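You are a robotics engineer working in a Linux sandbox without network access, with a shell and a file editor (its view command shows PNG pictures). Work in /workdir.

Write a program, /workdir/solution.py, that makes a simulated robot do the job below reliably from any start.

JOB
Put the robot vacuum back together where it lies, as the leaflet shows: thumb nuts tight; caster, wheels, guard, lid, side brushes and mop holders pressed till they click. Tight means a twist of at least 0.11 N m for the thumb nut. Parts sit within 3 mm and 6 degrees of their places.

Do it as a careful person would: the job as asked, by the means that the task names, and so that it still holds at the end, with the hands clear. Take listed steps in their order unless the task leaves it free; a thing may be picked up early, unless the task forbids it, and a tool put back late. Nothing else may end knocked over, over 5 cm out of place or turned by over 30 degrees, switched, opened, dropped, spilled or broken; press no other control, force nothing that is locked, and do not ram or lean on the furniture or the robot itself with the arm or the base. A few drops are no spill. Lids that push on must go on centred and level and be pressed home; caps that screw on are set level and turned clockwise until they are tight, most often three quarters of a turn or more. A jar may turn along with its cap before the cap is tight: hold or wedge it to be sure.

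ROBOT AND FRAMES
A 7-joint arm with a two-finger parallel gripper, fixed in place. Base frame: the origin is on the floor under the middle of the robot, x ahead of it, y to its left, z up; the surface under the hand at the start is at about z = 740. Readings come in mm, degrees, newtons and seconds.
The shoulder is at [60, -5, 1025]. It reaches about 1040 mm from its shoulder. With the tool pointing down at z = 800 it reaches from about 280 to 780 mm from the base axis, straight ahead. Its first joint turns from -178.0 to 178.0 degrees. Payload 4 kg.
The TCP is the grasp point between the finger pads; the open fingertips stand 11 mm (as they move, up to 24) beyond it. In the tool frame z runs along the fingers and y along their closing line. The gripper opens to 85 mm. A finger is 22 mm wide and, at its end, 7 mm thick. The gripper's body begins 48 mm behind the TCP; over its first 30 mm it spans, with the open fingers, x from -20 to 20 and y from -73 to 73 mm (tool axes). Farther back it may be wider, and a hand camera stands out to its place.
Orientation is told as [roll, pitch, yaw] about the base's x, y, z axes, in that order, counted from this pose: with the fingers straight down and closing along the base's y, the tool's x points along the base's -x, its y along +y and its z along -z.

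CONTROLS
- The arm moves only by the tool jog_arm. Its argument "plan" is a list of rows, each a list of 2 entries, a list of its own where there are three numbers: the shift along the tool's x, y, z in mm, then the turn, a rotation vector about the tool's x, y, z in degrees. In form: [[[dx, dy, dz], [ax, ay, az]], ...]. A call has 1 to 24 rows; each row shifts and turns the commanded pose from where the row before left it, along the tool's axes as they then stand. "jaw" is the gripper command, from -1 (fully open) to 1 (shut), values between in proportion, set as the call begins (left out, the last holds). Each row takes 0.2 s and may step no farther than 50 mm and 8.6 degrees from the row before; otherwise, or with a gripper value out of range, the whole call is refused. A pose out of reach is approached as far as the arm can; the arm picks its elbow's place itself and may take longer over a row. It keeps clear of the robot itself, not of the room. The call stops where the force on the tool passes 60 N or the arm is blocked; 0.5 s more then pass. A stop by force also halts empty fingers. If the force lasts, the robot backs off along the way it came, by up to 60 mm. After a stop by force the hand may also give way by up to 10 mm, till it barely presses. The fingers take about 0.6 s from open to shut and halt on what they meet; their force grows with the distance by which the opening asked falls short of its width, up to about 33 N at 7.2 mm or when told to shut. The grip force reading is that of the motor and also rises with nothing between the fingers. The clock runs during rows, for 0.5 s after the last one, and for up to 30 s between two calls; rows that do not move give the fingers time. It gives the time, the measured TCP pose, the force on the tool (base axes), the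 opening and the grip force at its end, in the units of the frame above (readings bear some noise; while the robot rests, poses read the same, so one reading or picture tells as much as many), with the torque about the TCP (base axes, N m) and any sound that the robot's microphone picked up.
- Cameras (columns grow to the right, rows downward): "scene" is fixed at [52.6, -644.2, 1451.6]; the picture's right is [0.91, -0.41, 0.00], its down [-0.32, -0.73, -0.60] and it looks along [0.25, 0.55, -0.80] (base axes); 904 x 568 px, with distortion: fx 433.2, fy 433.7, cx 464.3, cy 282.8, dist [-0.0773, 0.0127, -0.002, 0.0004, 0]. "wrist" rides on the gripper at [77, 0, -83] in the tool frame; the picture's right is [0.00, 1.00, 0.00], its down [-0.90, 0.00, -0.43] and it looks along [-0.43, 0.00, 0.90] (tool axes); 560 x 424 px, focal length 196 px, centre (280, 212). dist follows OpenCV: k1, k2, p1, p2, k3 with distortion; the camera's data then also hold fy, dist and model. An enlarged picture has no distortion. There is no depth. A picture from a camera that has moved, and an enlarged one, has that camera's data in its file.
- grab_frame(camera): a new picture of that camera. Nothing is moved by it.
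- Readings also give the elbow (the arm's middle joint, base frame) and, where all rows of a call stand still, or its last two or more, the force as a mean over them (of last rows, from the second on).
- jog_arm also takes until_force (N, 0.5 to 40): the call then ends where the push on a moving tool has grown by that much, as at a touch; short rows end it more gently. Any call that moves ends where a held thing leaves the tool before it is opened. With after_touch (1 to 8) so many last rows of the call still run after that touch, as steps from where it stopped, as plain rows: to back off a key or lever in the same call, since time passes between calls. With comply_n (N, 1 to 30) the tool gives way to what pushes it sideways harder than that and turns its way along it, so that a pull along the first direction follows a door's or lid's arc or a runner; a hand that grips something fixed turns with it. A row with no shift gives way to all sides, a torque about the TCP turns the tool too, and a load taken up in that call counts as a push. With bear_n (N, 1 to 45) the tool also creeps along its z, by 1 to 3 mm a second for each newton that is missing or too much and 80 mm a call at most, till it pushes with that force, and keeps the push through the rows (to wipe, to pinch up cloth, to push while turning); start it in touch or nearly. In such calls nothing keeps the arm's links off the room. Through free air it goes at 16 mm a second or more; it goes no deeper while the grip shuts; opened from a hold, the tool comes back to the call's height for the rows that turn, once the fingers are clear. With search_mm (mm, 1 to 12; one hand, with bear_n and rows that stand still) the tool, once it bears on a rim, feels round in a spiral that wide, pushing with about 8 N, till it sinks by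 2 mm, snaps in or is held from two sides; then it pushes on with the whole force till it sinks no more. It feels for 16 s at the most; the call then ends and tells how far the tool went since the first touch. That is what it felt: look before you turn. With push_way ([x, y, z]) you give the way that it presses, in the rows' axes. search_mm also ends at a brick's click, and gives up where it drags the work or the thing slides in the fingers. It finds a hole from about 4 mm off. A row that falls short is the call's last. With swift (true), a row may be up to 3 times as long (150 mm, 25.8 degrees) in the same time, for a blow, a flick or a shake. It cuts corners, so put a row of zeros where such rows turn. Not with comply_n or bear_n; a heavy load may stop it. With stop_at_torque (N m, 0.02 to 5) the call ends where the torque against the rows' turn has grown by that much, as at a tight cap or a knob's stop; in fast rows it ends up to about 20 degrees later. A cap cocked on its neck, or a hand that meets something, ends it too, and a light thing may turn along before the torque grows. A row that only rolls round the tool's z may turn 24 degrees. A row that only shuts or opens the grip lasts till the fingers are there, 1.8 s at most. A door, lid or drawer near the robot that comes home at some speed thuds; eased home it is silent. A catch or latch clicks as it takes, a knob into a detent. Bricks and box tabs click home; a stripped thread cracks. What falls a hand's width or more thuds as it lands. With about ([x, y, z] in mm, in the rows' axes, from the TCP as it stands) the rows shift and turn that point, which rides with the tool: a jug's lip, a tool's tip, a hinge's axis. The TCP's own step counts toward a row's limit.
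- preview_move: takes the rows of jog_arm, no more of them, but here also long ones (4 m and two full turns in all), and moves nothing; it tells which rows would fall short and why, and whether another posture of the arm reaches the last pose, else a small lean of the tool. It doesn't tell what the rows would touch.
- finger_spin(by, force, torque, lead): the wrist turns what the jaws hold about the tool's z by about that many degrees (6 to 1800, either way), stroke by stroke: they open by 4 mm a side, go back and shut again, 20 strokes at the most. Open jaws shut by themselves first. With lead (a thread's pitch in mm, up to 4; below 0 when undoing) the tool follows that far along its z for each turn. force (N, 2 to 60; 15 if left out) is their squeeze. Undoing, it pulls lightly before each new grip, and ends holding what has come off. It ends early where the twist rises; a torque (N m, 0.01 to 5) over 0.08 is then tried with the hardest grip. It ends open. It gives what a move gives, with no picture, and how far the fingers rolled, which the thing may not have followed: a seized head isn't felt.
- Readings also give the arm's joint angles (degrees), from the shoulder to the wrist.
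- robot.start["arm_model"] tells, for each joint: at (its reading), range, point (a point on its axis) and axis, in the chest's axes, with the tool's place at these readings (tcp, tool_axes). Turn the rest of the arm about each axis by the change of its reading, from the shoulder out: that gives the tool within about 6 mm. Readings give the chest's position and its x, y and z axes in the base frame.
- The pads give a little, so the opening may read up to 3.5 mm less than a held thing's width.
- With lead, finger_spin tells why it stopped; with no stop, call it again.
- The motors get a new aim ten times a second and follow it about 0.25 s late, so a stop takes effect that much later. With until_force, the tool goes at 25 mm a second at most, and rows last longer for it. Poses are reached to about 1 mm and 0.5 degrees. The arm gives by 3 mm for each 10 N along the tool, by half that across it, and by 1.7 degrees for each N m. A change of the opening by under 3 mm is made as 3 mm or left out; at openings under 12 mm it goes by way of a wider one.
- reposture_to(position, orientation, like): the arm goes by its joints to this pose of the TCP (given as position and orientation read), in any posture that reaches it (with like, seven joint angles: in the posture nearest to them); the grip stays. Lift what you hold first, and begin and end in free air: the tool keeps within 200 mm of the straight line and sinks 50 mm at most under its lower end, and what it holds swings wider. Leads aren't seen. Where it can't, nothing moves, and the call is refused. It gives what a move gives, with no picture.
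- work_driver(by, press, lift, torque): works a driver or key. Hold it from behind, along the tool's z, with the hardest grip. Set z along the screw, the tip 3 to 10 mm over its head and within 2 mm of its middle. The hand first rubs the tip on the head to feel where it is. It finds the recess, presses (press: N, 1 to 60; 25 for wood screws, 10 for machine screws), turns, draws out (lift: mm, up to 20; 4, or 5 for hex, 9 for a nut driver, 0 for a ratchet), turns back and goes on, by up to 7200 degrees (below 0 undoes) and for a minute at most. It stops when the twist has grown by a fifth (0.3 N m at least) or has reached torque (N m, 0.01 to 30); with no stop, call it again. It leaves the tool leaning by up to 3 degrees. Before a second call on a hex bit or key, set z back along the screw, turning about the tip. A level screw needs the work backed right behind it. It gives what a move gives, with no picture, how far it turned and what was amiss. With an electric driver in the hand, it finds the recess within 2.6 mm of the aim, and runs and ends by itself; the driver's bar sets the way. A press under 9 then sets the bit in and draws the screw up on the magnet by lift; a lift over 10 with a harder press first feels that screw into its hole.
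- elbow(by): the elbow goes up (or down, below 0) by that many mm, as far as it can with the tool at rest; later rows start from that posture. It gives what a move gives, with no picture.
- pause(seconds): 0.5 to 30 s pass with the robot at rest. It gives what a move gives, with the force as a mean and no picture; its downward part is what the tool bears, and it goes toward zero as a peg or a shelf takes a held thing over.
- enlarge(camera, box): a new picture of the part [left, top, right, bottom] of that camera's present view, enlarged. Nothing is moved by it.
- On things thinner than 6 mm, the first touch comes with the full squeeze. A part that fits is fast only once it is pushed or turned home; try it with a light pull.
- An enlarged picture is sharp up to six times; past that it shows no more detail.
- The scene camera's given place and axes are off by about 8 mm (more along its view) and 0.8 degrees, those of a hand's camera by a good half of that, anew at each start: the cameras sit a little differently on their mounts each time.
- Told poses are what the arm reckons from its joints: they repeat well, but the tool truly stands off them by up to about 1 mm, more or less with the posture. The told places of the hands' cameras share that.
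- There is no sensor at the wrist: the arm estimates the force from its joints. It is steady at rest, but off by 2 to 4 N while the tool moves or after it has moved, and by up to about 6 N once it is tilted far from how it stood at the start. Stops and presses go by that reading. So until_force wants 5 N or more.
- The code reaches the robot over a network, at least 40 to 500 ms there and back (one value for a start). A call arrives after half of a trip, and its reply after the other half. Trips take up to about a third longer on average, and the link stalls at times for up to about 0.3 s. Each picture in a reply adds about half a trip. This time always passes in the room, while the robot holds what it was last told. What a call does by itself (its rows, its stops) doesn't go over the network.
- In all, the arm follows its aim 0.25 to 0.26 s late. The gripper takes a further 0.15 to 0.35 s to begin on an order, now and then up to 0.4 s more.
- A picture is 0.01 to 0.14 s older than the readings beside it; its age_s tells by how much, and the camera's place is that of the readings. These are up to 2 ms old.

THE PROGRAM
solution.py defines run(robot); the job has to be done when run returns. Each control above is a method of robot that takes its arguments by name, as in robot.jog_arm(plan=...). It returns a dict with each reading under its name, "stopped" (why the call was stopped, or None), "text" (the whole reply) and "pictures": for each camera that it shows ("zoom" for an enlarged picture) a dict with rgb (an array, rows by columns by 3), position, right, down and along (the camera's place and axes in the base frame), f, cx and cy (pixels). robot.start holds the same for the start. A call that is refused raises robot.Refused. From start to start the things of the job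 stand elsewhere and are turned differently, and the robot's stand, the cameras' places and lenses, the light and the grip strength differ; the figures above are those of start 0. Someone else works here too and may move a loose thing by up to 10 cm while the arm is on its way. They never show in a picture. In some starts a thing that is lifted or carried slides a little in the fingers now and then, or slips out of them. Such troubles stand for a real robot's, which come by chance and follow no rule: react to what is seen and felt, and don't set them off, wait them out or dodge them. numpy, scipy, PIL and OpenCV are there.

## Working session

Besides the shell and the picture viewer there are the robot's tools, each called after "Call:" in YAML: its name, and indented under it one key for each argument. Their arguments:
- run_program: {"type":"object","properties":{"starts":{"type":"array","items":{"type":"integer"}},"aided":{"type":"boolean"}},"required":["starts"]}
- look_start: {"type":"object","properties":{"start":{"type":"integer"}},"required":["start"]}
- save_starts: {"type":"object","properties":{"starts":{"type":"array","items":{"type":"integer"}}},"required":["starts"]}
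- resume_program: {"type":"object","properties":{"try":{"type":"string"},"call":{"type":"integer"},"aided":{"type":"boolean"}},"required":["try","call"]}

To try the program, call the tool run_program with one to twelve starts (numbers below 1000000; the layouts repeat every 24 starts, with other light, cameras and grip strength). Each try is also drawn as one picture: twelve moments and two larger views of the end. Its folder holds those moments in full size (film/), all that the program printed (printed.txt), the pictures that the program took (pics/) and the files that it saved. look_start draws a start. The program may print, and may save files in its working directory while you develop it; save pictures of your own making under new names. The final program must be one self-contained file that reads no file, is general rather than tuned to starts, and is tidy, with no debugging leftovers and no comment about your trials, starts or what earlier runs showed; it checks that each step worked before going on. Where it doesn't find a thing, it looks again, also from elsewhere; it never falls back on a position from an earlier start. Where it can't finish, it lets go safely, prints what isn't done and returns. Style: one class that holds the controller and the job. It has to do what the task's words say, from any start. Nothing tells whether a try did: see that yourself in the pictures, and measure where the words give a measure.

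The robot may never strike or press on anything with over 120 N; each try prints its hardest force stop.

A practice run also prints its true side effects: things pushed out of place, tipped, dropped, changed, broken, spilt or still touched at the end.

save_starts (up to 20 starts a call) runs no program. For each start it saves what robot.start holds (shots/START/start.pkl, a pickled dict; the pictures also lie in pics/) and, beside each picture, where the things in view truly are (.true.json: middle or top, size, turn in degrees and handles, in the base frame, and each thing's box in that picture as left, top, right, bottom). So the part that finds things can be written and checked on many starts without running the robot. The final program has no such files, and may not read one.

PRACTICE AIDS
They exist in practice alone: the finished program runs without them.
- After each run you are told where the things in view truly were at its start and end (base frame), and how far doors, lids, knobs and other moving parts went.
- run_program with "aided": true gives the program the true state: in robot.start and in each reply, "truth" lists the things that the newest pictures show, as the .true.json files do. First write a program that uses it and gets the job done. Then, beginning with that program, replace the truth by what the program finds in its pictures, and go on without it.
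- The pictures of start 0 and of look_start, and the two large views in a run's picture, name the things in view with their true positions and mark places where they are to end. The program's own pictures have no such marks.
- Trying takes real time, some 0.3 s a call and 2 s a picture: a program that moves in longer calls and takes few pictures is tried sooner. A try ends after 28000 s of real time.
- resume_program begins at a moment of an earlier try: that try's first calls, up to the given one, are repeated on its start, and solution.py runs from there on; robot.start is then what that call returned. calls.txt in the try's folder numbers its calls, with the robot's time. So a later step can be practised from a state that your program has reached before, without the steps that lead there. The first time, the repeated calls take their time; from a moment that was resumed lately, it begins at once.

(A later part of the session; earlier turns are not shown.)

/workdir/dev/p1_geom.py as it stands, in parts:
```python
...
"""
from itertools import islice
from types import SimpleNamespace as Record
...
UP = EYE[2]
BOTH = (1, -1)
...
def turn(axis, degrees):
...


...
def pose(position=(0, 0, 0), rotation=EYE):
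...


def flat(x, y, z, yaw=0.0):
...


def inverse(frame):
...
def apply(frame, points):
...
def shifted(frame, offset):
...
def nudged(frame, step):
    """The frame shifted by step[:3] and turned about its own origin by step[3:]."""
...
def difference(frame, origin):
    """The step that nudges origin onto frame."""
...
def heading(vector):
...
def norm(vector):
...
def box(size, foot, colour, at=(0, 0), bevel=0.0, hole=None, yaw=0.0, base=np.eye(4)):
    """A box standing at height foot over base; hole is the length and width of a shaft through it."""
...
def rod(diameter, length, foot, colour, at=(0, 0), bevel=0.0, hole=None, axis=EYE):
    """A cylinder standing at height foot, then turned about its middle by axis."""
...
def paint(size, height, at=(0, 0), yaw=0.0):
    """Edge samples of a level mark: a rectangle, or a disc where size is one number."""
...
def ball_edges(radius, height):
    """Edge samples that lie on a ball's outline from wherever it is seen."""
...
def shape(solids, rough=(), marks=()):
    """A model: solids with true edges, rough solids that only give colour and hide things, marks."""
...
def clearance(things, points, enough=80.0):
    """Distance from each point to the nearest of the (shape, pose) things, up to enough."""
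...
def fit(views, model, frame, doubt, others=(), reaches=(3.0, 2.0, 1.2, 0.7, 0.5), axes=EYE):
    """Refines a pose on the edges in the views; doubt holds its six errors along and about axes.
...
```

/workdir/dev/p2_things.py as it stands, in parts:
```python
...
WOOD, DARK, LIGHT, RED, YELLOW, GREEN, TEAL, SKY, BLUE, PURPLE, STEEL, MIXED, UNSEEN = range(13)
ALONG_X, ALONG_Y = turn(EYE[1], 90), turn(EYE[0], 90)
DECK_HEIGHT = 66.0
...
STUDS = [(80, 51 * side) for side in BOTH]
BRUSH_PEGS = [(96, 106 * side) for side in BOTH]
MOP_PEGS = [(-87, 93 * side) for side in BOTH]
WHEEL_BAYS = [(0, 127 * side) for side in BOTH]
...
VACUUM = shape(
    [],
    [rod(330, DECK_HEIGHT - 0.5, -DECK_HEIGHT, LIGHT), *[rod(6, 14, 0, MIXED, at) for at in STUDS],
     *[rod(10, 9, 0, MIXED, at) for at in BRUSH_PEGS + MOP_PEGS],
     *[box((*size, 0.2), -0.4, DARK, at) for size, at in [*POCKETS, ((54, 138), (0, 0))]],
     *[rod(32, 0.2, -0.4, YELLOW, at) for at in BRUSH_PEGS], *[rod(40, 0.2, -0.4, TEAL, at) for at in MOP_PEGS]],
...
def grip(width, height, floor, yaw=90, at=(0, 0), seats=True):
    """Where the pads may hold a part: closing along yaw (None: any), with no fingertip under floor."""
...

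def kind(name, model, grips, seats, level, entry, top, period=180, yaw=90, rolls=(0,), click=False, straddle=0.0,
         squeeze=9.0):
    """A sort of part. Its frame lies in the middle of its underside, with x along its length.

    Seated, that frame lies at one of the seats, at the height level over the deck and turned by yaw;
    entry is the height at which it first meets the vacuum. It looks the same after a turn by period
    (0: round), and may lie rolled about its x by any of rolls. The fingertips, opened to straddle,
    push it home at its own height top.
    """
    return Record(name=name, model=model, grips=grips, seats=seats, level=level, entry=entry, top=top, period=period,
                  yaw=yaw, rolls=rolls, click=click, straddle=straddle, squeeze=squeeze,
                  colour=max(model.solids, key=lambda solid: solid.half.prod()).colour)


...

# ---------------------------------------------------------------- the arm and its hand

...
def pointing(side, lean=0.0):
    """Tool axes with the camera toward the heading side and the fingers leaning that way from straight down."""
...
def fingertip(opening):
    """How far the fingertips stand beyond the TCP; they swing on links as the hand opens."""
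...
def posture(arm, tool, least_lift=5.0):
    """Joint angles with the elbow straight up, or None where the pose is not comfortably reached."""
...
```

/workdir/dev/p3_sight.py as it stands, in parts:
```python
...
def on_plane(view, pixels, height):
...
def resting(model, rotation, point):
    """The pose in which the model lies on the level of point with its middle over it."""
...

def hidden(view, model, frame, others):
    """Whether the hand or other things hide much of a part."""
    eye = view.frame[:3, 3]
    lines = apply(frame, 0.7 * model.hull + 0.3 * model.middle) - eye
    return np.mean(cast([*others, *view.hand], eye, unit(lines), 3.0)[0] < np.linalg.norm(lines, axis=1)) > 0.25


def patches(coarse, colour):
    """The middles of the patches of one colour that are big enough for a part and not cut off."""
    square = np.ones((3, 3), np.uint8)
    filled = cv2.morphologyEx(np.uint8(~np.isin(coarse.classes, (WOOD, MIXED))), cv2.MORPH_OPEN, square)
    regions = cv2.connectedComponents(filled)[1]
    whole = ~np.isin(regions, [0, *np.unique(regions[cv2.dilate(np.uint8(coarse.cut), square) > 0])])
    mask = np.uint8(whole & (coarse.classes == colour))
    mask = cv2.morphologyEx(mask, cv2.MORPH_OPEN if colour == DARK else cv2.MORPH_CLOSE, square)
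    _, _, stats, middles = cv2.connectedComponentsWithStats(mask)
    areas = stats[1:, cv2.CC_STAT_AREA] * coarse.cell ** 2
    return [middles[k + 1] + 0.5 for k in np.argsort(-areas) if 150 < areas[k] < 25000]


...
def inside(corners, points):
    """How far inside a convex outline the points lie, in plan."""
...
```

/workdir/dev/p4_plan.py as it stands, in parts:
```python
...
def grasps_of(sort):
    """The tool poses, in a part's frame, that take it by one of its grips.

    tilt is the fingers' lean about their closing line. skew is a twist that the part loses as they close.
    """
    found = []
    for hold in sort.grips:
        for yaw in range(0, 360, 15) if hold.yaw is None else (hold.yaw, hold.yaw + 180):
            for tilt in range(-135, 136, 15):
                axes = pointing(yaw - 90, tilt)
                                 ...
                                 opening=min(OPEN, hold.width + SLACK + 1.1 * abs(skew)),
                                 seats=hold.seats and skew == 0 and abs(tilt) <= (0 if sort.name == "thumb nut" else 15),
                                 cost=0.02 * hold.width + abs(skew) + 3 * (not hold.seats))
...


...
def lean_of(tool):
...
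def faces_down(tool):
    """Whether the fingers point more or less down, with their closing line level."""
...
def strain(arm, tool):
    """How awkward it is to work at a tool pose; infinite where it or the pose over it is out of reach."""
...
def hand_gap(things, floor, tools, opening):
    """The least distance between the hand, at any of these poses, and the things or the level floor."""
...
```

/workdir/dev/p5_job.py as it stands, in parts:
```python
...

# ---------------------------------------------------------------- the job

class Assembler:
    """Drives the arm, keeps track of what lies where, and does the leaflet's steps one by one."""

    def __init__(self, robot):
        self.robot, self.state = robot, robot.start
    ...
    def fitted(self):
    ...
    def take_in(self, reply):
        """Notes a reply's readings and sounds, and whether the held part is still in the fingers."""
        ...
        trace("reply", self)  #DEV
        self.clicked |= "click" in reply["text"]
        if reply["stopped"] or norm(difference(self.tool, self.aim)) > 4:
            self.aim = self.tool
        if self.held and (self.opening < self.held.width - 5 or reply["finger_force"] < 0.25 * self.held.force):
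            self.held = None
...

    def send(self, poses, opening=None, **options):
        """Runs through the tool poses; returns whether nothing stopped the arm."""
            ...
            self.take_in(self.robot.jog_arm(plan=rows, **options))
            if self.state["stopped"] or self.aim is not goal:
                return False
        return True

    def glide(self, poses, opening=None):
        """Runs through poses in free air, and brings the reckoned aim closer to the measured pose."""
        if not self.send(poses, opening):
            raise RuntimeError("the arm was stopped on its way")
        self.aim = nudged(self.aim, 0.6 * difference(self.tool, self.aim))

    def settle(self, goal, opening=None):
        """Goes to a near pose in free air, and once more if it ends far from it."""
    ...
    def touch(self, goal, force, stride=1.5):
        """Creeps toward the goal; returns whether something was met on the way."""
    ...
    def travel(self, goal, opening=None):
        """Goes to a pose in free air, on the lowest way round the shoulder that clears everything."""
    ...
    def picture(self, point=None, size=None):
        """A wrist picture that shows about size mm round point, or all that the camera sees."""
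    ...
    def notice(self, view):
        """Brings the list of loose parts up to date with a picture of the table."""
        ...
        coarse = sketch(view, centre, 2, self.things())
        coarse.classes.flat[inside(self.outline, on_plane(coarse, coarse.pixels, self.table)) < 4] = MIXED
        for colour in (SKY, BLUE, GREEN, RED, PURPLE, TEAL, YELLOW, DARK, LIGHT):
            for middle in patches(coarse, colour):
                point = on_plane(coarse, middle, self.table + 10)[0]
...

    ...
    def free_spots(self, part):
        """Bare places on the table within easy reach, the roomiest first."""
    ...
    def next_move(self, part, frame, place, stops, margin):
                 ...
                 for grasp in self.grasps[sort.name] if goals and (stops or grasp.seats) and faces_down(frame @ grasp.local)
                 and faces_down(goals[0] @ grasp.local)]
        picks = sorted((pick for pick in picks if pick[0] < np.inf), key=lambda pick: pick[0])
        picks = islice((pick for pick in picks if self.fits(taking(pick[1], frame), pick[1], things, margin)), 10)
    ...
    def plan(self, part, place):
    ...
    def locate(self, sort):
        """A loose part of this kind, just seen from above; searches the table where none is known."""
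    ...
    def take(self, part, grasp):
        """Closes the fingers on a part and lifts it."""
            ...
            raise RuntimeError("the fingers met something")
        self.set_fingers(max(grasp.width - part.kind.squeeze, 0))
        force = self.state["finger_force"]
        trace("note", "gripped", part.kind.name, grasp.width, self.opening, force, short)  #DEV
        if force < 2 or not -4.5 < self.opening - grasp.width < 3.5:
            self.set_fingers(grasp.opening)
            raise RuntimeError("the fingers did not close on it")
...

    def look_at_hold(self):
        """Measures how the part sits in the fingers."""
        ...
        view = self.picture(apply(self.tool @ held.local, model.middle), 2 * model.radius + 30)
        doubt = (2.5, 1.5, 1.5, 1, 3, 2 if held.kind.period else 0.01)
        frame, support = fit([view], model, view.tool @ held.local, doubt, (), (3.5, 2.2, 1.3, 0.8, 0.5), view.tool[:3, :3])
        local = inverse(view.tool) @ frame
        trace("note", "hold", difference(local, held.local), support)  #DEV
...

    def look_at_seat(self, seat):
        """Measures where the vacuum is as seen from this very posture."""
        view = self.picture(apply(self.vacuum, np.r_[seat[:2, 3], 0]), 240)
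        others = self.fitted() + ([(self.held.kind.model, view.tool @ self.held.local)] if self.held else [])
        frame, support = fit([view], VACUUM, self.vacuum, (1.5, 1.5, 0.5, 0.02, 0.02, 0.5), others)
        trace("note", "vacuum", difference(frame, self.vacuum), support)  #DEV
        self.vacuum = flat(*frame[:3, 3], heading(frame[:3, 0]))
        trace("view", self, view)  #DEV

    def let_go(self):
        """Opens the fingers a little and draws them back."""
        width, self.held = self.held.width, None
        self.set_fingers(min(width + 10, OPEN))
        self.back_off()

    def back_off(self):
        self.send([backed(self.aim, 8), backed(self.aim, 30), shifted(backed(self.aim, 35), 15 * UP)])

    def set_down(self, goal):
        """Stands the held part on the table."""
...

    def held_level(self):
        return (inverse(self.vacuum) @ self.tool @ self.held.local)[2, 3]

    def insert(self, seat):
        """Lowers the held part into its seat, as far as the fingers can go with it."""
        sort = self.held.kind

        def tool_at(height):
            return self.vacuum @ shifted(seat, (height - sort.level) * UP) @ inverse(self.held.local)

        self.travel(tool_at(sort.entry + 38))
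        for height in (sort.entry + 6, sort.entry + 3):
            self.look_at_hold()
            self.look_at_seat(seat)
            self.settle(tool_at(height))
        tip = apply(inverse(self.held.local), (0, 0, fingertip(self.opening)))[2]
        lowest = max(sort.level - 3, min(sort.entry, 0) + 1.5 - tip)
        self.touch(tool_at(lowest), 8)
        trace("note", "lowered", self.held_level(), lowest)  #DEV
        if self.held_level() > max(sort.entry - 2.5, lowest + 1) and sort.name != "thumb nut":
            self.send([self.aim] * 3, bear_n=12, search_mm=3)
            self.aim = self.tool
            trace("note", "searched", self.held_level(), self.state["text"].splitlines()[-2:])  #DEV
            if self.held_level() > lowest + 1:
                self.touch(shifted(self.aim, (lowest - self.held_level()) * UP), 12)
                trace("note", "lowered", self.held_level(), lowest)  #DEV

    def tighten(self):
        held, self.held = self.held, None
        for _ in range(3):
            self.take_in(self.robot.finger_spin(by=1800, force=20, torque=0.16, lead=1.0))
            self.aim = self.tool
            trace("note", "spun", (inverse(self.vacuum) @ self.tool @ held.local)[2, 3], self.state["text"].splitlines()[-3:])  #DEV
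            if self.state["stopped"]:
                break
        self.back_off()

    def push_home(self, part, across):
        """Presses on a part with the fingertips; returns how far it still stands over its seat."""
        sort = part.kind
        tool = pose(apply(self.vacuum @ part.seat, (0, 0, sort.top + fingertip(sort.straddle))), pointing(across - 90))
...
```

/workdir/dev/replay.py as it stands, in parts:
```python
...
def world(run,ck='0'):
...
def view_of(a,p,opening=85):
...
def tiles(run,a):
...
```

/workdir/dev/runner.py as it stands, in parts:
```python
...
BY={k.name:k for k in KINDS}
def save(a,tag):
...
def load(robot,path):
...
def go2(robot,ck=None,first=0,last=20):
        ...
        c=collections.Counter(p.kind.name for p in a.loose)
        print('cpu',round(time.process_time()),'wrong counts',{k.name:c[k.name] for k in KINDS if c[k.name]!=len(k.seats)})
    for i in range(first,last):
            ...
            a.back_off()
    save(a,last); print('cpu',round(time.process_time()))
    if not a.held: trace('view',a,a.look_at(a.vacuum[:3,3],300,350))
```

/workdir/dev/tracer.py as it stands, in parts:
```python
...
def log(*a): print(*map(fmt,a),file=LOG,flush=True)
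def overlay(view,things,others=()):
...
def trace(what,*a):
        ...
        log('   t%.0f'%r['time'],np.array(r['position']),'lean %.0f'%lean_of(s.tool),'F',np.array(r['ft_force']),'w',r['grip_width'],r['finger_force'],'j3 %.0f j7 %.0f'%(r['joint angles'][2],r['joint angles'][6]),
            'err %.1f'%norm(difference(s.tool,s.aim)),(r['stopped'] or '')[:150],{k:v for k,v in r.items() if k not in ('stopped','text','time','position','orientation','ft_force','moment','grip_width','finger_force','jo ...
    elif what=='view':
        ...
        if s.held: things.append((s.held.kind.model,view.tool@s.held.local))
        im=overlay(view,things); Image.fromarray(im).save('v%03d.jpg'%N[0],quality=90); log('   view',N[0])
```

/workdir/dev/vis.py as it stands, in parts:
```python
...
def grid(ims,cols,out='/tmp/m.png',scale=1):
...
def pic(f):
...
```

View /tmp/m.png

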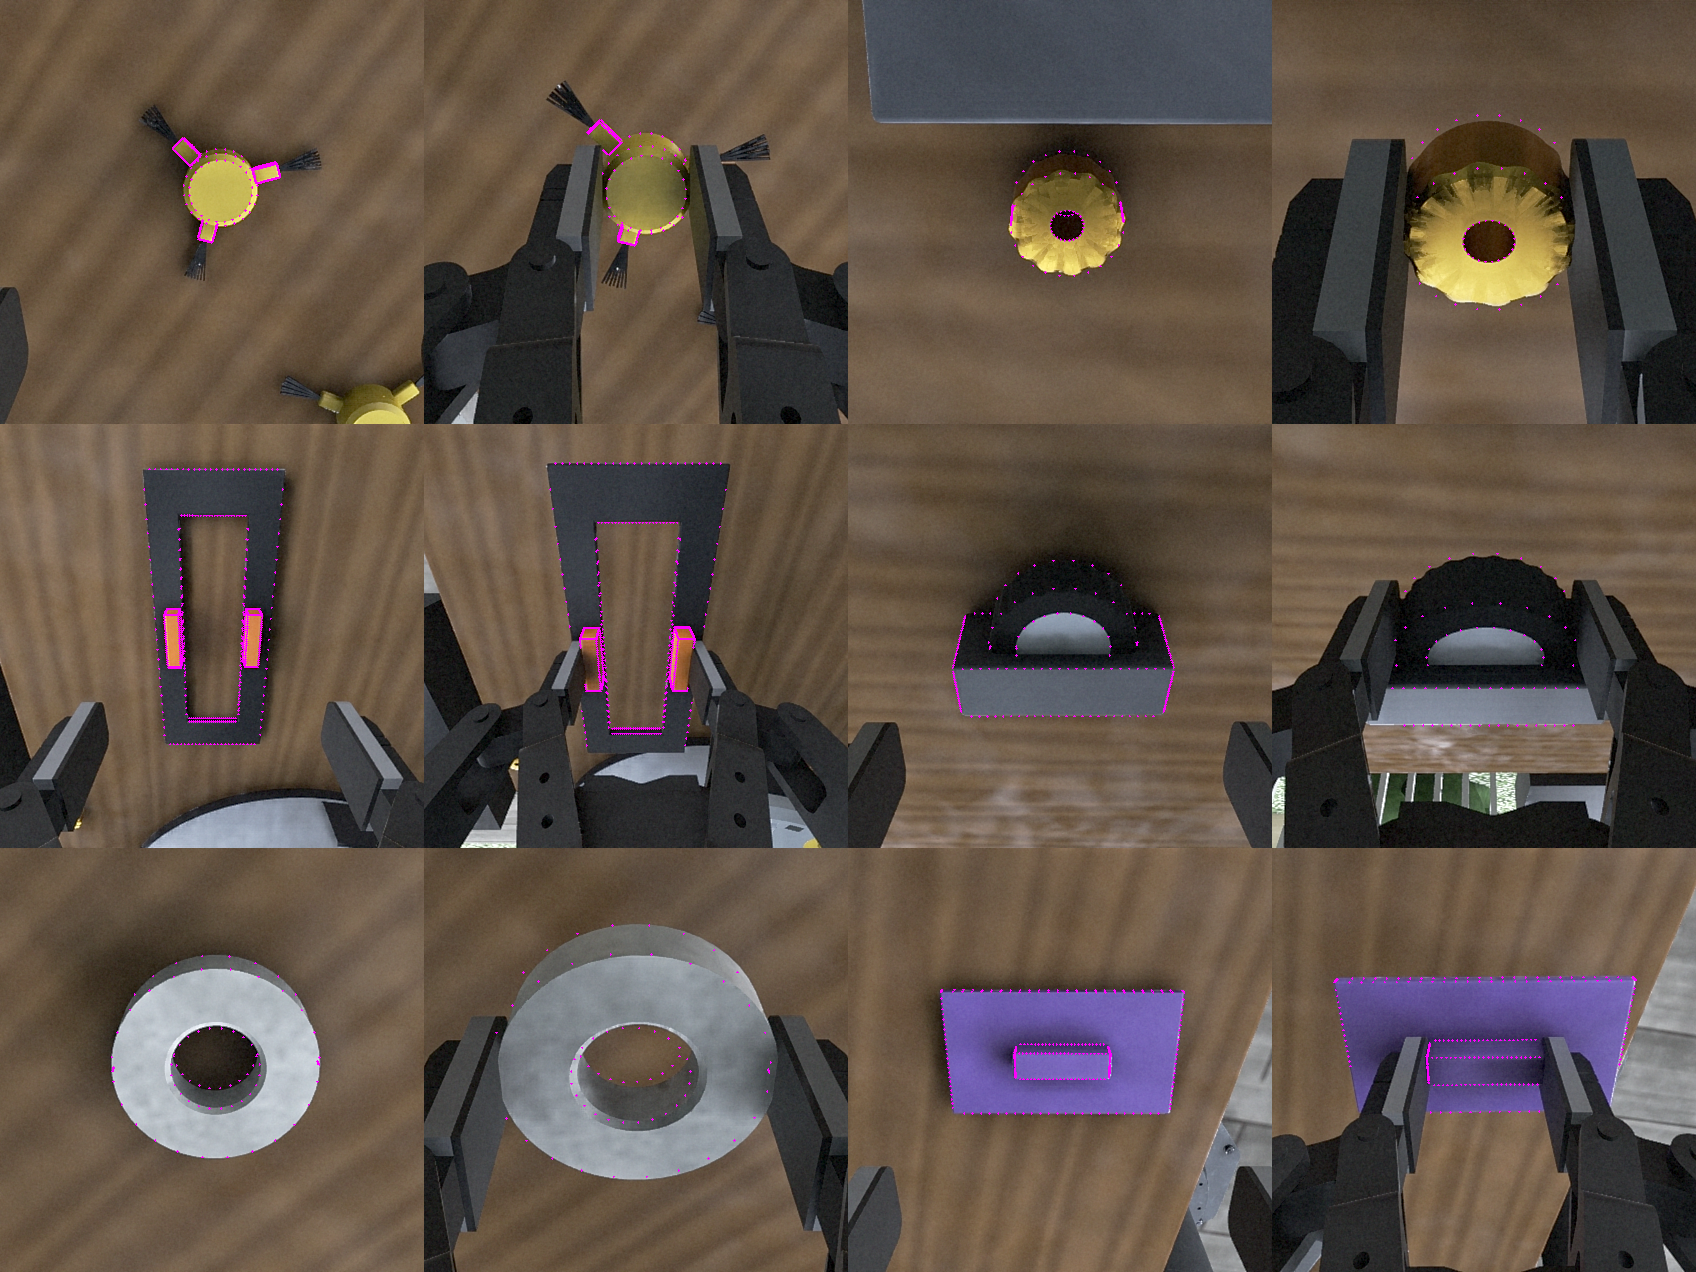

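```bash
cd /workdir; python3 - <<'E'
s=open('dev/p2_things.py').read()
a=s.index('def kind('); b=s.index('# ---------------------------------------------------------------- the arm and its hand')
s=s[:a]+'''def kind(name, model, grips, seats, level, entry, top, period=180, yaw=90, rolls=(0,), fastening=None, straddle=0.0,
         soft=False):
    """A sort of part. Its frame lies in the middle of its underside, with x along its length.

    Seated, that frame lies at one of the seats, at the height level over the deck and turned by yaw;
    entry is the height at which it first meets the vacuum. It looks the same after a turn by period
    (0: round), and may lie rolled about its x by any of rolls. The fingertips, opened to straddle,
    push it home at its own height top.
    """
    main = max((solid for solid in model.solids if solid.colour != MIXED), key=lambda solid: solid.half.prod())
    return Record(name=name, model=model, grips=grips, seats=seats, level=level, entry=entry, top=top, period=period,
                  yaw=yaw, rolls=rolls, fastening=fastening, straddle=straddle, soft=soft, colour=main.colour)


def arm_of_brush(size, foot, colour, radius, bevel=0.0):
    return [box(size, foot, colour, turn(UP, yaw)[:2, 0] * radius, bevel, yaw=yaw) for yaw in (0, 120, 240)]


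KINDS = [
    kind("water cartridge",
         shape([box((70.1, 26.1, 32.1), 0, SKY, bevel=1.6)], [rod(14, 1, 32, MIXED)], [paint(13.8, 32.8)]),
         [grip(26, 24, 2), grip(70, 24, 2, 0)], [(-58, 0)], -22, 0, 32, rolls=(0, 90, 180)),
    kind("ball caster",
         shape([box((30.1, 30.1, 30.1), 0, LIGHT, bevel=1.6)], [rod(21, 6, 30, STEEL), rod(14, 4, 36, STEEL)],
               [ball_edges(12, 29)]),
         [grip(30, 21, 2), grip(30, 21, 2, 0)], [(132, 0)], -20, 0, 41, 90, rolls=(0, 90), fastening=CLICK),
    kind("battery pack",
         shape([box((76.1, 38.1, 30.1), 0, BLUE, bevel=1.6)], [box((54.5, 20.7, 0.3), 30, LIGHT)],
               [paint((54.5, 20.7), 30.2)]),
         [grip(38, 21, 2), grip(76, 21, 2, 0, seats=False)], [(80, 0)], -31, 0, 30, rolls=(0, 90, 180)),
    kind("battery cover",
         shape([box((126.1, 49.6, 3.3), 0, DARK), box((40, 11.9, 12), 3.3, DARK, bevel=1.6)], [],
               [paint(7.7, 3.3, (51.1 * side, 0)) for side in BOTH]),
         [grip(12, 11, 4.5), grip(40, 11, 4.5, 0)], [(80, 0)], 0, 14, 15),
    kind("thumb nut",
         shape([rod(22.3, 12.1, 0, MIXED, hole=6.5)], [rod(22, 0.4, 11.8, YELLOW, hole=6.5)]),
         [grip(22.5, 8, 1.5, None)], STUDS, 3.5, 14, 12.3, 0, rolls=(0, 90), fastening=THREAD),
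    kind("brush roller",
         shape([box((12, 27.6, 22.3), 0, YELLOW, (75.9 * side, 0), 1) for side in BOTH],
               [rod(25, 138, 14 - 69, RED, axis=ALONG_X)]),
         [grip(26, 13, 2)], [(0, 0)], -26.5, -4, 27),
    kind("roller guard",
         shape([box((186.1, 73.5, 4), 0, DARK, hole=(142, 38.7)),
                *[box((36.1, 9.1, 12), 4, MIXED, (0, 24.5 * side), 1.6) for side in BOTH]]),
         [grip(58, 11.5, 5.2), *[grip(36, 11.5, 5.2, 0, (0, 24.5 * side), False) for side in BOTH]],
         [(0, 0)], -4, 0, 16, fastening=CLICK, straddle=42),
    kind("dust cassette",
         shape([box((98, 56, 40.1), 0, PURPLE, bevel=0.8, hole=(75.3, 43.8))], [box((76, 44, 10), 0, MIXED)]),
         [grip(56, 30, 2), *[grip(11.4, 30, 14, 0, (43.3 * side, 0), False) for side in BOTH]],
         [(-109, 0)], -40, 0, 40, straddle=44),
    kind("foam filter",
         shape([box((74.2, 42.2, 12.1), 0, DARK, bevel=1.8)]),
         [grip(42, 11, 1.5), grip(74, 9, 1.5, 0, seats=False)], [(-109, 0)], -30, 0, 12, soft=True),
    kind("pleated filter",
         shape([box((74.1, 42.1, 14.2), 0, GREEN, bevel=1.8)], [box((66, 34, 0.4), 14, LIGHT)],
               [paint((66.1, 34.1), 14.3)]),
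         [grip(42, 12, 1.5), grip(74, 9, 1.5, 0, seats=False)], [(-109, 0)], -18, 0, 14, rolls=(0, 180)),
    kind("cassette lid",
         shape([box((97.9, 55.9, 3), 3, PURPLE), box((39.6, 12.1, 11.7), 6, PURPLE, bevel=1.6)],
               [box((74, 42, 3), 0, PURPLE)]),
         [grip(12, 13.5, 7.2), grip(40, 13.5, 7.2, 0)], [(-109, 0)], -3, 0, 18, fastening=CLICK),
    kind("side brush",
         shape([rod(26.2, 12.8, 0, YELLOW), *arm_of_brush((9.2, 5.7, 2.9), 0.9, YELLOW, 17.5, 0.8)],
               [rod(22, 2.1, 12.8, YELLOW), *arm_of_brush((16, 4, 2), 1, DARK, 31)], [paint(22, 14.9)]),
         [grip(26, 11, 5, None)], BRUSH_PEGS, 0, 9, 15.2, 120, fastening=CLICK),
    kind("drive wheel",
         shape([box((88.1, 36.2, 30), 0, DARK, bevel=1.6), rod(59.8, 19, 32.2 - 9.5, DARK, axis=ALONG_Y),
                rod(38.2, 20.5, 32.2 - 10.25, LIGHT, axis=ALONG_Y)]),
         [grip(20.4, 41, 31), grip(60, 33, 31, 0, seats=False)], WHEEL_BAYS, -30, 0, 62, yaw=0, rolls=(0, 90),
         fastening=CLICK),
    kind("mop holder",
         shape([rod(72.4, 3.3, 0, TEAL), rod(24.1, 11.9, 3.3, TEAL, bevel=0.9)]),
         [grip(24, 11, 4.5, None)], MOP_PEGS, 1.5, 9, 15.6, 0, fastening=CLICK),
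    kind("mop pad",
         shape([rod(58.3, 13.5, 0, LIGHT, bevel=0.4, hole=25.4)]),
         [grip(58, 8.5, 1.5, None)], MOP_PEGS, 4.5, 17, 13.7, 0, straddle=36),
]


'''+s[b:]
s=s.replace('''ALONG_X, ALONG_Y =''','''CLICK, THREAD = "click", "thread"
ALONG_X, ALONG_Y =''')
open('dev/p2_things.py','w').write(s)

s=open('dev/p4_plan.py').read()
s=s.replace('(0 if sort.name == "thumb nut" else 15)','(0 if sort.fastening == THREAD else 15)')
open('dev/p4_plan.py','w').write(s)

s=open('dev/p3_sight.py').read()
s=s.replace('''    filled = cv2.morphologyEx(np.uint8(~np.isin(coarse.classes, (WOOD, MIXED))), cv2.MORPH_OPEN, square)
    regions''','''    filled = np.uint8(coarse.classes == colour)
    if colour in (DARK, LIGHT):
        filled = cv2.morphologyEx(np.uint8(~np.isin(coarse.classes, (WOOD, MIXED))), cv2.MORPH_OPEN, square)
    regions''').replace('if 150 < areas[k] < 25000','if (80 if colour == YELLOW else 200) < areas[k] < 25000')
a=s.index('def hidden(')
s=s[:a]+'''def fit_held(view, sort, frame):
    """The pose of a part in the fingers, which may have slid or pivoted there, and how well the edges bear it out."""
    axes, twist = view.tool[:3, :3], 1.0 if sort.period or frame[2, 2] < 0.5 else 0.3
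    best = fit([view], sort.model, frame, (1.2, 0.8, 0.4, 0.4, 0.7, twist), (), (2.5, 1.5, 0.8, 0.5), axes)
    bar = best[1] + 0.08
    pad = apply(view.tool, (0, 0, 15))
    for slide, pivot in product((0, 3, 6, 10), (0, 7, -7, 18, -18)) if bar < 1 else ():
        guess = pose(pad - slide * UP, turn(axes[:, 1], pivot)) @ pose(-pad) @ frame
        trial = fit([view], sort.model, guess, (1.5, 0.8, 2, 0.8, 4, twist), (), (3.0, 1.8, 1.0, 0.5), axes)
        merit = trial[1] - 0.002 * abs(pivot)
        if merit > bar:
            best, bar = trial, merit
    return best


'''+s[a:]
open('dev/p3_sight.py','w').write(s)
s=open('dev/p1_geom.py').read()
s=s.replace('from itertools import islice','from itertools import islice, product')
open('dev/p1_geom.py','w').write(s)

s=open('dev/p5_job.py').read()
s=s.replace('''        self.clicked |= "click" in reply["text"]
        if reply["stopped"] or norm(difference(self.tool, self.aim)) > 4:
            self.aim = self.tool
''','''        self.clicked |= any(word in str(reply.get("heard")) for word in ("snap", "click"))
        if reply["stopped"]:
            self.aim = self.tool
''')
s=s.replace('''            if self.state["stopped"] or self.aim is not goal:
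                return False
''','''            if self.state["stopped"]:
                return False
''')
s=s.replace('''        if not self.send(poses, opening):
            raise RuntimeError("the arm was stopped on its way")
''','''        if not self.send(poses, opening) or norm(difference(self.tool, self.aim)) > 6:
            self.aim = self.tool
            raise RuntimeError("the arm was stopped on its way")
''')
s=s.replace('''        coarse.classes.flat[inside(self.outline, on_plane(coarse, coarse.pixels, self.table)) < 4] = MIXED
        for colour in (SKY, BLUE, GREEN, RED, PURPLE, TEAL, YELLOW, DARK, LIGHT):
''','''        within = inside(self.outline, on_plane(coarse, coarse.pixels, self.table))
        coarse.classes.flat[within < np.where(np.isin(coarse.classes.ravel(), (DARK, LIGHT)), 4, -40)] = MIXED
        for colour in (SKY, BLUE, GREEN, RED, PURPLE, TEAL, DARK, YELLOW, LIGHT):
''')
s=s.replace('''                 and faces_down(goals[0] @ grasp.local)]
''','''                 and faces_down(goals[0] @ grasp.local) and (not grasp.skew or goals[0][2] @ frame[2, :3] > 0.9)]
''').replace('goals[0][2] @ frame[2, :3]','goals[0][2, :3] @ frame[2, :3]')
s=s.replace('max(grasp.width - part.kind.squeeze, 0))','max(grasp.width - SQUEEZE, 0))')
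s=s.replace('''        if force < 2 or not -4.5 < self.opening - grasp.width < 3.5:
''','''        if force < 0.7 or not (-SQUEEZE - 2 if part.kind.soft else -4.5) < self.opening - grasp.width < 3.5:
''')
a=s.index('        doubt = (2.5, 1.5, 1.5'); b=s.index('        local = inverse(view.tool) @ frame')
s=s[:a]+'''        frame, support = fit_held(view, held.kind, view.tool @ held.local)
'''+s[b:]
a=s.index('    def look_at_seat'); b=s.index('    def let_go')
s=s[:a]+'''    def look_at_seat(self, seat):
        """Measures the vacuum from this very posture; returns the seat, moved along with a fitted part that holds it."""
        view = self.picture(apply(self.vacuum, np.r_[seat[:2, 3], 0]), 240)
        held = [(self.held.kind.model, view.tool @ self.held.local)]
        frame, support = fit([view], VACUUM, self.vacuum, (1.5, 1.5, 0.5, 0.02, 0.02, 0.5), self.fitted() + held)
        trace("note", "vacuum", difference(frame, self.vacuum), support)  #DEV
        if support < 0.5:
            raise RuntimeError("the vacuum is not where it was")
        self.vacuum = flat(*frame[:3, 3], heading(frame[:3, 0]))
        trace("view", self, view)  #DEV
        for host in self.seated:
            if host.kind.name == "dust cassette" and norm(host.seat[:2, 3] - seat[:2, 3]) < 3:
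                known = self.vacuum @ host.seat
                frame, support = fit([view], host.kind.model, known, (0.4, 0.4, 0.1, 0.05, 0.05, 0.4), held, (1.2, 0.7, 0.5))
                trace("note", "host", difference(frame, known), support)  #DEV
                return nudged(self.vacuum @ seat, difference(frame, known) * (1, 1, 0, 0, 0, 1))
        return self.vacuum @ seat

'''+s[b:]
a=s.index('    def held_level')
s=s[:a]+'''    def held_level(self):
        return (inverse(self.vacuum) @ self.tool @ self.held.local)[2, 3]

    def insert(self, seat):
        """Lowers the held part into its seat, as far as the fingers can go with it; returns whether it went in."""
        sort, goal = self.held.kind, self.vacuum @ seat

        def tool_at(height):
            return shifted(goal, (height - sort.level) * UP) @ inverse(self.held.local)

        if norm(difference(tool_at(sort.entry), self.aim)) > 30:
            self.travel(tool_at(sort.entry + 30))
        for height in (sort.entry + 7, sort.entry + 3):
            self.look_at_hold()
            goal = self.look_at_seat(seat)
            if lean_of(tool_at(height)) > 28 or posture(self.arm, tool_at(height)) is None:
                raise RuntimeError("it has turned too far in the fingers")
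            self.settle(tool_at(height))
        tips = apply(inverse(self.held.local), [(x, 0, fingertip(self.opening)) for x in (-11, 11)])
        lowest = max(sort.level - 4, min(sort.entry, 0) + 1 - tips[:, 2].min())
        inside_level = max(sort.entry - 4, sort.level + 1.8, lowest + 1)
        self.touch(tool_at(lowest), 8)
        trace("note", "lowered", self.held_level(), inside_level, lowest)  #DEV
        if self.held_level() > inside_level and sort.fastening != THREAD:
            self.send([self.aim] * 3, bear_n=6 if sort.soft else 14, search_mm=3)
            self.aim = self.tool
            trace("note", "searched", self.held_level(), self.state.get("the tool went since the first touch"), (self.state["stopped"] or "")[18:60])  #DEV
            self.touch(shifted(self.aim, min(lowest - self.held_level(), -0.5) * UP), 12)
            trace("note", "lowered", self.held_level())  #DEV
        if self.held_level() < inside_level + (2 if sort.fastening == THREAD else 0):
            return True
        self.send([shifted(self.aim, (sort.entry + 12 - self.held_level()) * UP)])
        self.look_at_hold()
        return False

    def tighten(self):
        """Runs the nut between the fingers down its stud; returns whether it came tight."""
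        held, self.held = self.held, None
        for _ in range(5):
            self.take_in(self.robot.finger_spin(by=1800, force=20, torque=TWIST, lead=1.25))
            self.aim = self.tool
            trace("note", "spun", (inverse(self.vacuum) @ self.tool @ held.local)[2, 3], self.state["fingers rolled"], self.state["stopped"])  #DEV
            if self.state["stopped"]:
                break
        tight = "twist" in (self.state["stopped"] or "")
        self.back_off()
        return tight

    def push_home(self, part, side):
        """Presses on a part with the fingertips; returns how far it then stands over its seat."""
        sort = part.kind
        tool = pose(apply(self.vacuum @ part.seat, (0, 0, sort.top + fingertip(sort.straddle))), pointing(side))
        above = shifted(tool, (sort.entry - sort.level + 14) * UP)
        self.glide([above] * 4, sort.straddle)
        self.touch(shifted(tool, -32 * UP), 36 if sort.fastening == CLICK else 6 if sort.soft else 12, 2.5)
        proud = self.tool[2, 3] - tool[2, 3]
        trace("note", "pushed", proud, self.clicked)  #DEV
        self.send([above])
        return proud

    def seat(self, goal):
        """Puts the held part into its seat and fastens it."""
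        sort = self.held.kind
        part, self.clicked = Record(kind=sort, seat=inverse(self.vacuum) @ goal), False
        if not any(self.insert(part.seat) for _ in range(3)):
            raise RuntimeError("it does not go into its seat")
        side = heading(self.tool[:3, 0])
        if sort.fastening == THREAD:
            fast = self.tighten()
        else:
            self.let_go()
        proud = self.push_home(part, side)
        self.seated.append(part)
        if sort.fastening != THREAD:
            fast = self.clicked or sort.fastening is None
        if not fast or abs(proud) > 1.5:
            trace("note", "BAD SEAT", sort.name, fast, proud)  #DEV
            print("BAD SEAT", sort.name, fast, round(proud, 1))  #DEV

    def put_aside(self):
        """Stands the held part on a free spot of the table, the same way up as it hangs."""
        held = self.held
        axes = (self.tool @ held.local)[:3, :3]
        up = np.round(axes[2] / np.abs(axes[2]).max() * 0.51)
        lying = Rotation.align_vectors([UP], [up])[0].as_matrix()
        part, things = Record(kind=held.kind, frame=self.tool @ held.local), self.things()
        goals = [resting(held.kind.model, turn(UP, yaw) @ lying, spot)
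                 for spot in self.free_spots(part) for yaw in range(0, 360, 20)]
        for goal in sorted(goals, key=lambda goal: strain(self.arm, goal @ inverse(held.local))):
            if (hand_gap(things, self.table, [goal @ inverse(held.local)], self.opening + 10) > 2
                    and clearance(things, apply(goal, held.kind.model.hull)).min() > 12):
                return self.set_down(goal)
        raise RuntimeError("there is no room to set it down")

    def fit_part(self, sort, place):
        """One step of the leaflet, begun afresh whenever something goes wrong."""
        troubles = []
        for _ in range(14):
            try:
                if self.held:
                    self.put_aside()
                part = self.locate(sort)
                move = self.plan(part, place)
                trace("note", "move", sort.name, "final", move.final, "tilt", move.grasp.tilt, "skew", move.grasp.skew)  #DEV
                self.take(part, move.grasp)
                if move.final:
                    return self.seat(move.goal)
                self.set_down(move.goal)
            except RuntimeError as trouble:
                trace("note", "TROUBLE", sort.name, trouble)  #DEV
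                troubles.append(str(trouble))
                self.back_off()
                if troubles.count(troubles[-1]) > (0 if "to be seen" in troubles[-1] else 3):
                    break
        raise RuntimeError(troubles[-1] if troubles else "it cannot be brought into a grip for its seat")
'''
s=s.replace('''# ---------------------------------------------------------------- the job
''','''# ---------------------------------------------------------------- the job

SQUEEZE = 9.0
TWIST = 0.17

''')
open('dev/p5_job.py','w').write(s)

s=open('dev/tracer.py').read()
s=s.replace("if k not in ('stopped',","if not k.startswith('stopped in') and k not in ('stopped',").replace("(r['stopped'] or '')[:150]","(r['stopped'] or '').replace('the force on the tool changed by as much as was asked','TOUCH').split(';')[0][:120]")
s=s.replace("log('   view',N[0])","""log('   view',N[0])
        pickle.dump(dict(told=view.told,f=view.f,centre=view.centre,opening=s.opening,vacuum=s.vacuum,held=s.held and (s.held.kind.name,s.held.local),loose=[(p.kind.name,p.frame) for p in s.loose],seated=[(p.kind.name,p.seat) for p in s.seated]),open('v%03d.pkl'%N[0],'wb'))""")
open('dev/tracer.py','w').write(s)
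E
cat >> dev/replay.py <<'E'
_IDX={}
def shot(run,n,a):
    """view n of a run, with the state that went with it"""
    d=pickle.load(open(f'/workdir/runs/{run}/v%03d.pkl'%n,'rb'))
    if run not in _IDX:
        fs=sorted(glob.glob(f'/workdir/runs/{run}/pics/*_zoom.json')); js=[json.load(open(f)) for f in fs]; js=[j.get('camera_data',j) for j in js]
        _IDX[run]=fs,np.array([[*j['position'],j['f'],j['cx'],j['cy']] for j in js])
    fs,K=_IDX[run]; k=np.abs(K-np.r_[d['told'][:3,3],d['f'],d['centre']]).sum(1).argmin()
    v=view_of(a,pic(fs[k][:-4]+'png'),d['opening'])
    a.vacuum=d['vacuum']; a.loose=[Record(kind=BY[n],frame=f,trust=1.5) for n,f in d['loose']]; a.seated=[Record(kind=BY[n],seat=f) for n,f in d['seated']]
    a.held=d['held'] and Record(kind=BY[d['held'][0]],local=d['held'][1])
    return v
E
cat > /tmp/a.py <<'E'
import sys; sys.path.insert(0,'/workdir/dev')
from replay import *
for run in sys.argv[1:]:
    a=world(run); a.loose=[]; ims=[]
    for i,p in enumerate(tiles(run,a)):
        v=view_of(a,p); a.notice(v); ims.append(tracer.overlay(v,a.things()))
    print([(p.kind.name,p.frame[:2,3].round().tolist(),round(p.trust,2)) for p in a.loose])
grid(ims,5,scale=.6)
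E
rm -f /tmp/rp/log.txt; python3 /tmp/a.py 013_start0 012_start0; grep forget /tmp/rp/log.txt
```

```text
[('foam filter', [872.0, -749.0], 1.33), ('water cartridge', [392.0, -607.0], 1.7), ('battery cover', [610.0, -753.0], 1.25), ('side brush', [574.0, -611.0], 1.41), ('side brush', [473.0, -562.0], 1.34), ('pleated filter', [333.0, -449.0], 1.4), ('cassette lid', [286.0, -543.0], 1.68), ('dust cassette', [296.0, -308.0], 1.9), ('mop holder', [483.0, -433.0], 1.66), ('mop holder', [505.0, -298.0], 1.75), ('foam filter', [388.0, -318.0], 1.68), ('mop pad', [585.0, -441.0], 1.57), ('mop pad', [626.0, -299.0], 1.58), ('battery pack', [507.0, 142.0], 1.96), ('thumb nut', [229.0, 50.0], 1.57), ('brush roller', [266.0, 227.0], 1.61), ('roller guard', [353.0, 227.0], 1.62), ('drive wheel', [668.0, 152.0], 1.38), ('drive wheel', [553.0, 275.0], 1.38), ('thumb nut', [524.0, 286.0], 1.5)]
[('foam filter', [876.0, -749.0], 1.29), ('water cartridge', [392.0, -607.0], 1.87), ('side brush', [574.0, -611.0], 1.41), ('side brush', [472.0, -562.0], 1.34), ('pleated filter', [333.0, -449.0], 1.9), ('cassette lid', [287.0, -542.0], 1.9), ('mop holder', [483.0, -432.0], 1.89), ('dust cassette', [296.0, -309.0], 1.92), ('mop holder', [505.0, -299.0], 1.7), ('foam filter', [388.0, -318.0], 1.48), ('mop pad', [585.0, -442.0], 1.51), ('mop pad', [626.0, -299.0], 1.63), ('drive wheel', [667.0, 152.0], 1.45), ('battery pack', [506.0, 142.0], 1.82), ('brush roller', [266.0, 226.0], 1.71), ('thumb nut', [230.0, 50.0], 1.36), ('roller guard', [353.0, 226.0], 1.59), ('ball caster', [346.0, 407.0], 1.52), ('drive wheel', [552.0, 275.0], 1.5), ('battery cover', [445.0, 338.0], 1.63), ('thumb nut', [523.0, 286.0], 1.62)]
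```

```bash
cd /workdir; python3 - <<'E'
s=open('dev/runner.py').read()
s=s.replace("        print('cpu',round(time.process_time()),'wrong counts'","        tracer.log('## wrong counts'").replace("for k in KINDS if c[k.name]!=len(k.seats)})","for k in KINDS if c[k.name]!=len(k.seats)})")
s=s.replace("save(a,last); print('cpu',round(time.process_time()))","save(a,last)")
s=s.replace("300,350))","330,380))")
open('dev/runner.py','w').write(s)
E
cat > dev/sum.sh <<'E'
#!/bin/bash
# troubles of runs
for r in "$@"; do echo "=== $r $(tail -1 $r/calls.txt | cut -c1-20)"; awk '/checkpoint/{step=$3} /TROUBLE|FAILED|BAD|wrong counts/{sub(/^## /,""); printf "[%s] %s; ",step,$0} /heard/&&!/snap/{match($0,/heard[^,}]*/); printf "[%s] %s; ",step,substr($0,RSTART,RLENGTH)}' $r/log.txt; echo; done
E
cat > dev/step.sh <<'E'
#!/bin/bash
# notes of one step: step.sh RUN N [all]
if [ -z "$3" ]; then awk "/checkpoint $2 /{p=1;print;next} /checkpoint/{p=0} p" $1/log.txt | grep '##\|   view' | grep -v 'vacuum \[' | sed 's/^## //; s/^   view /v/' | tr '\n' '|' | cut -c1-${W:-3000}; echo
else awk "/checkpoint $2 /{p=1;print;next} /checkpoint/{p=0} p" $1/log.txt | cut -c1-${W:-170}; fi
E
chmod +x dev/*.sh
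```

```text
(no output)
```

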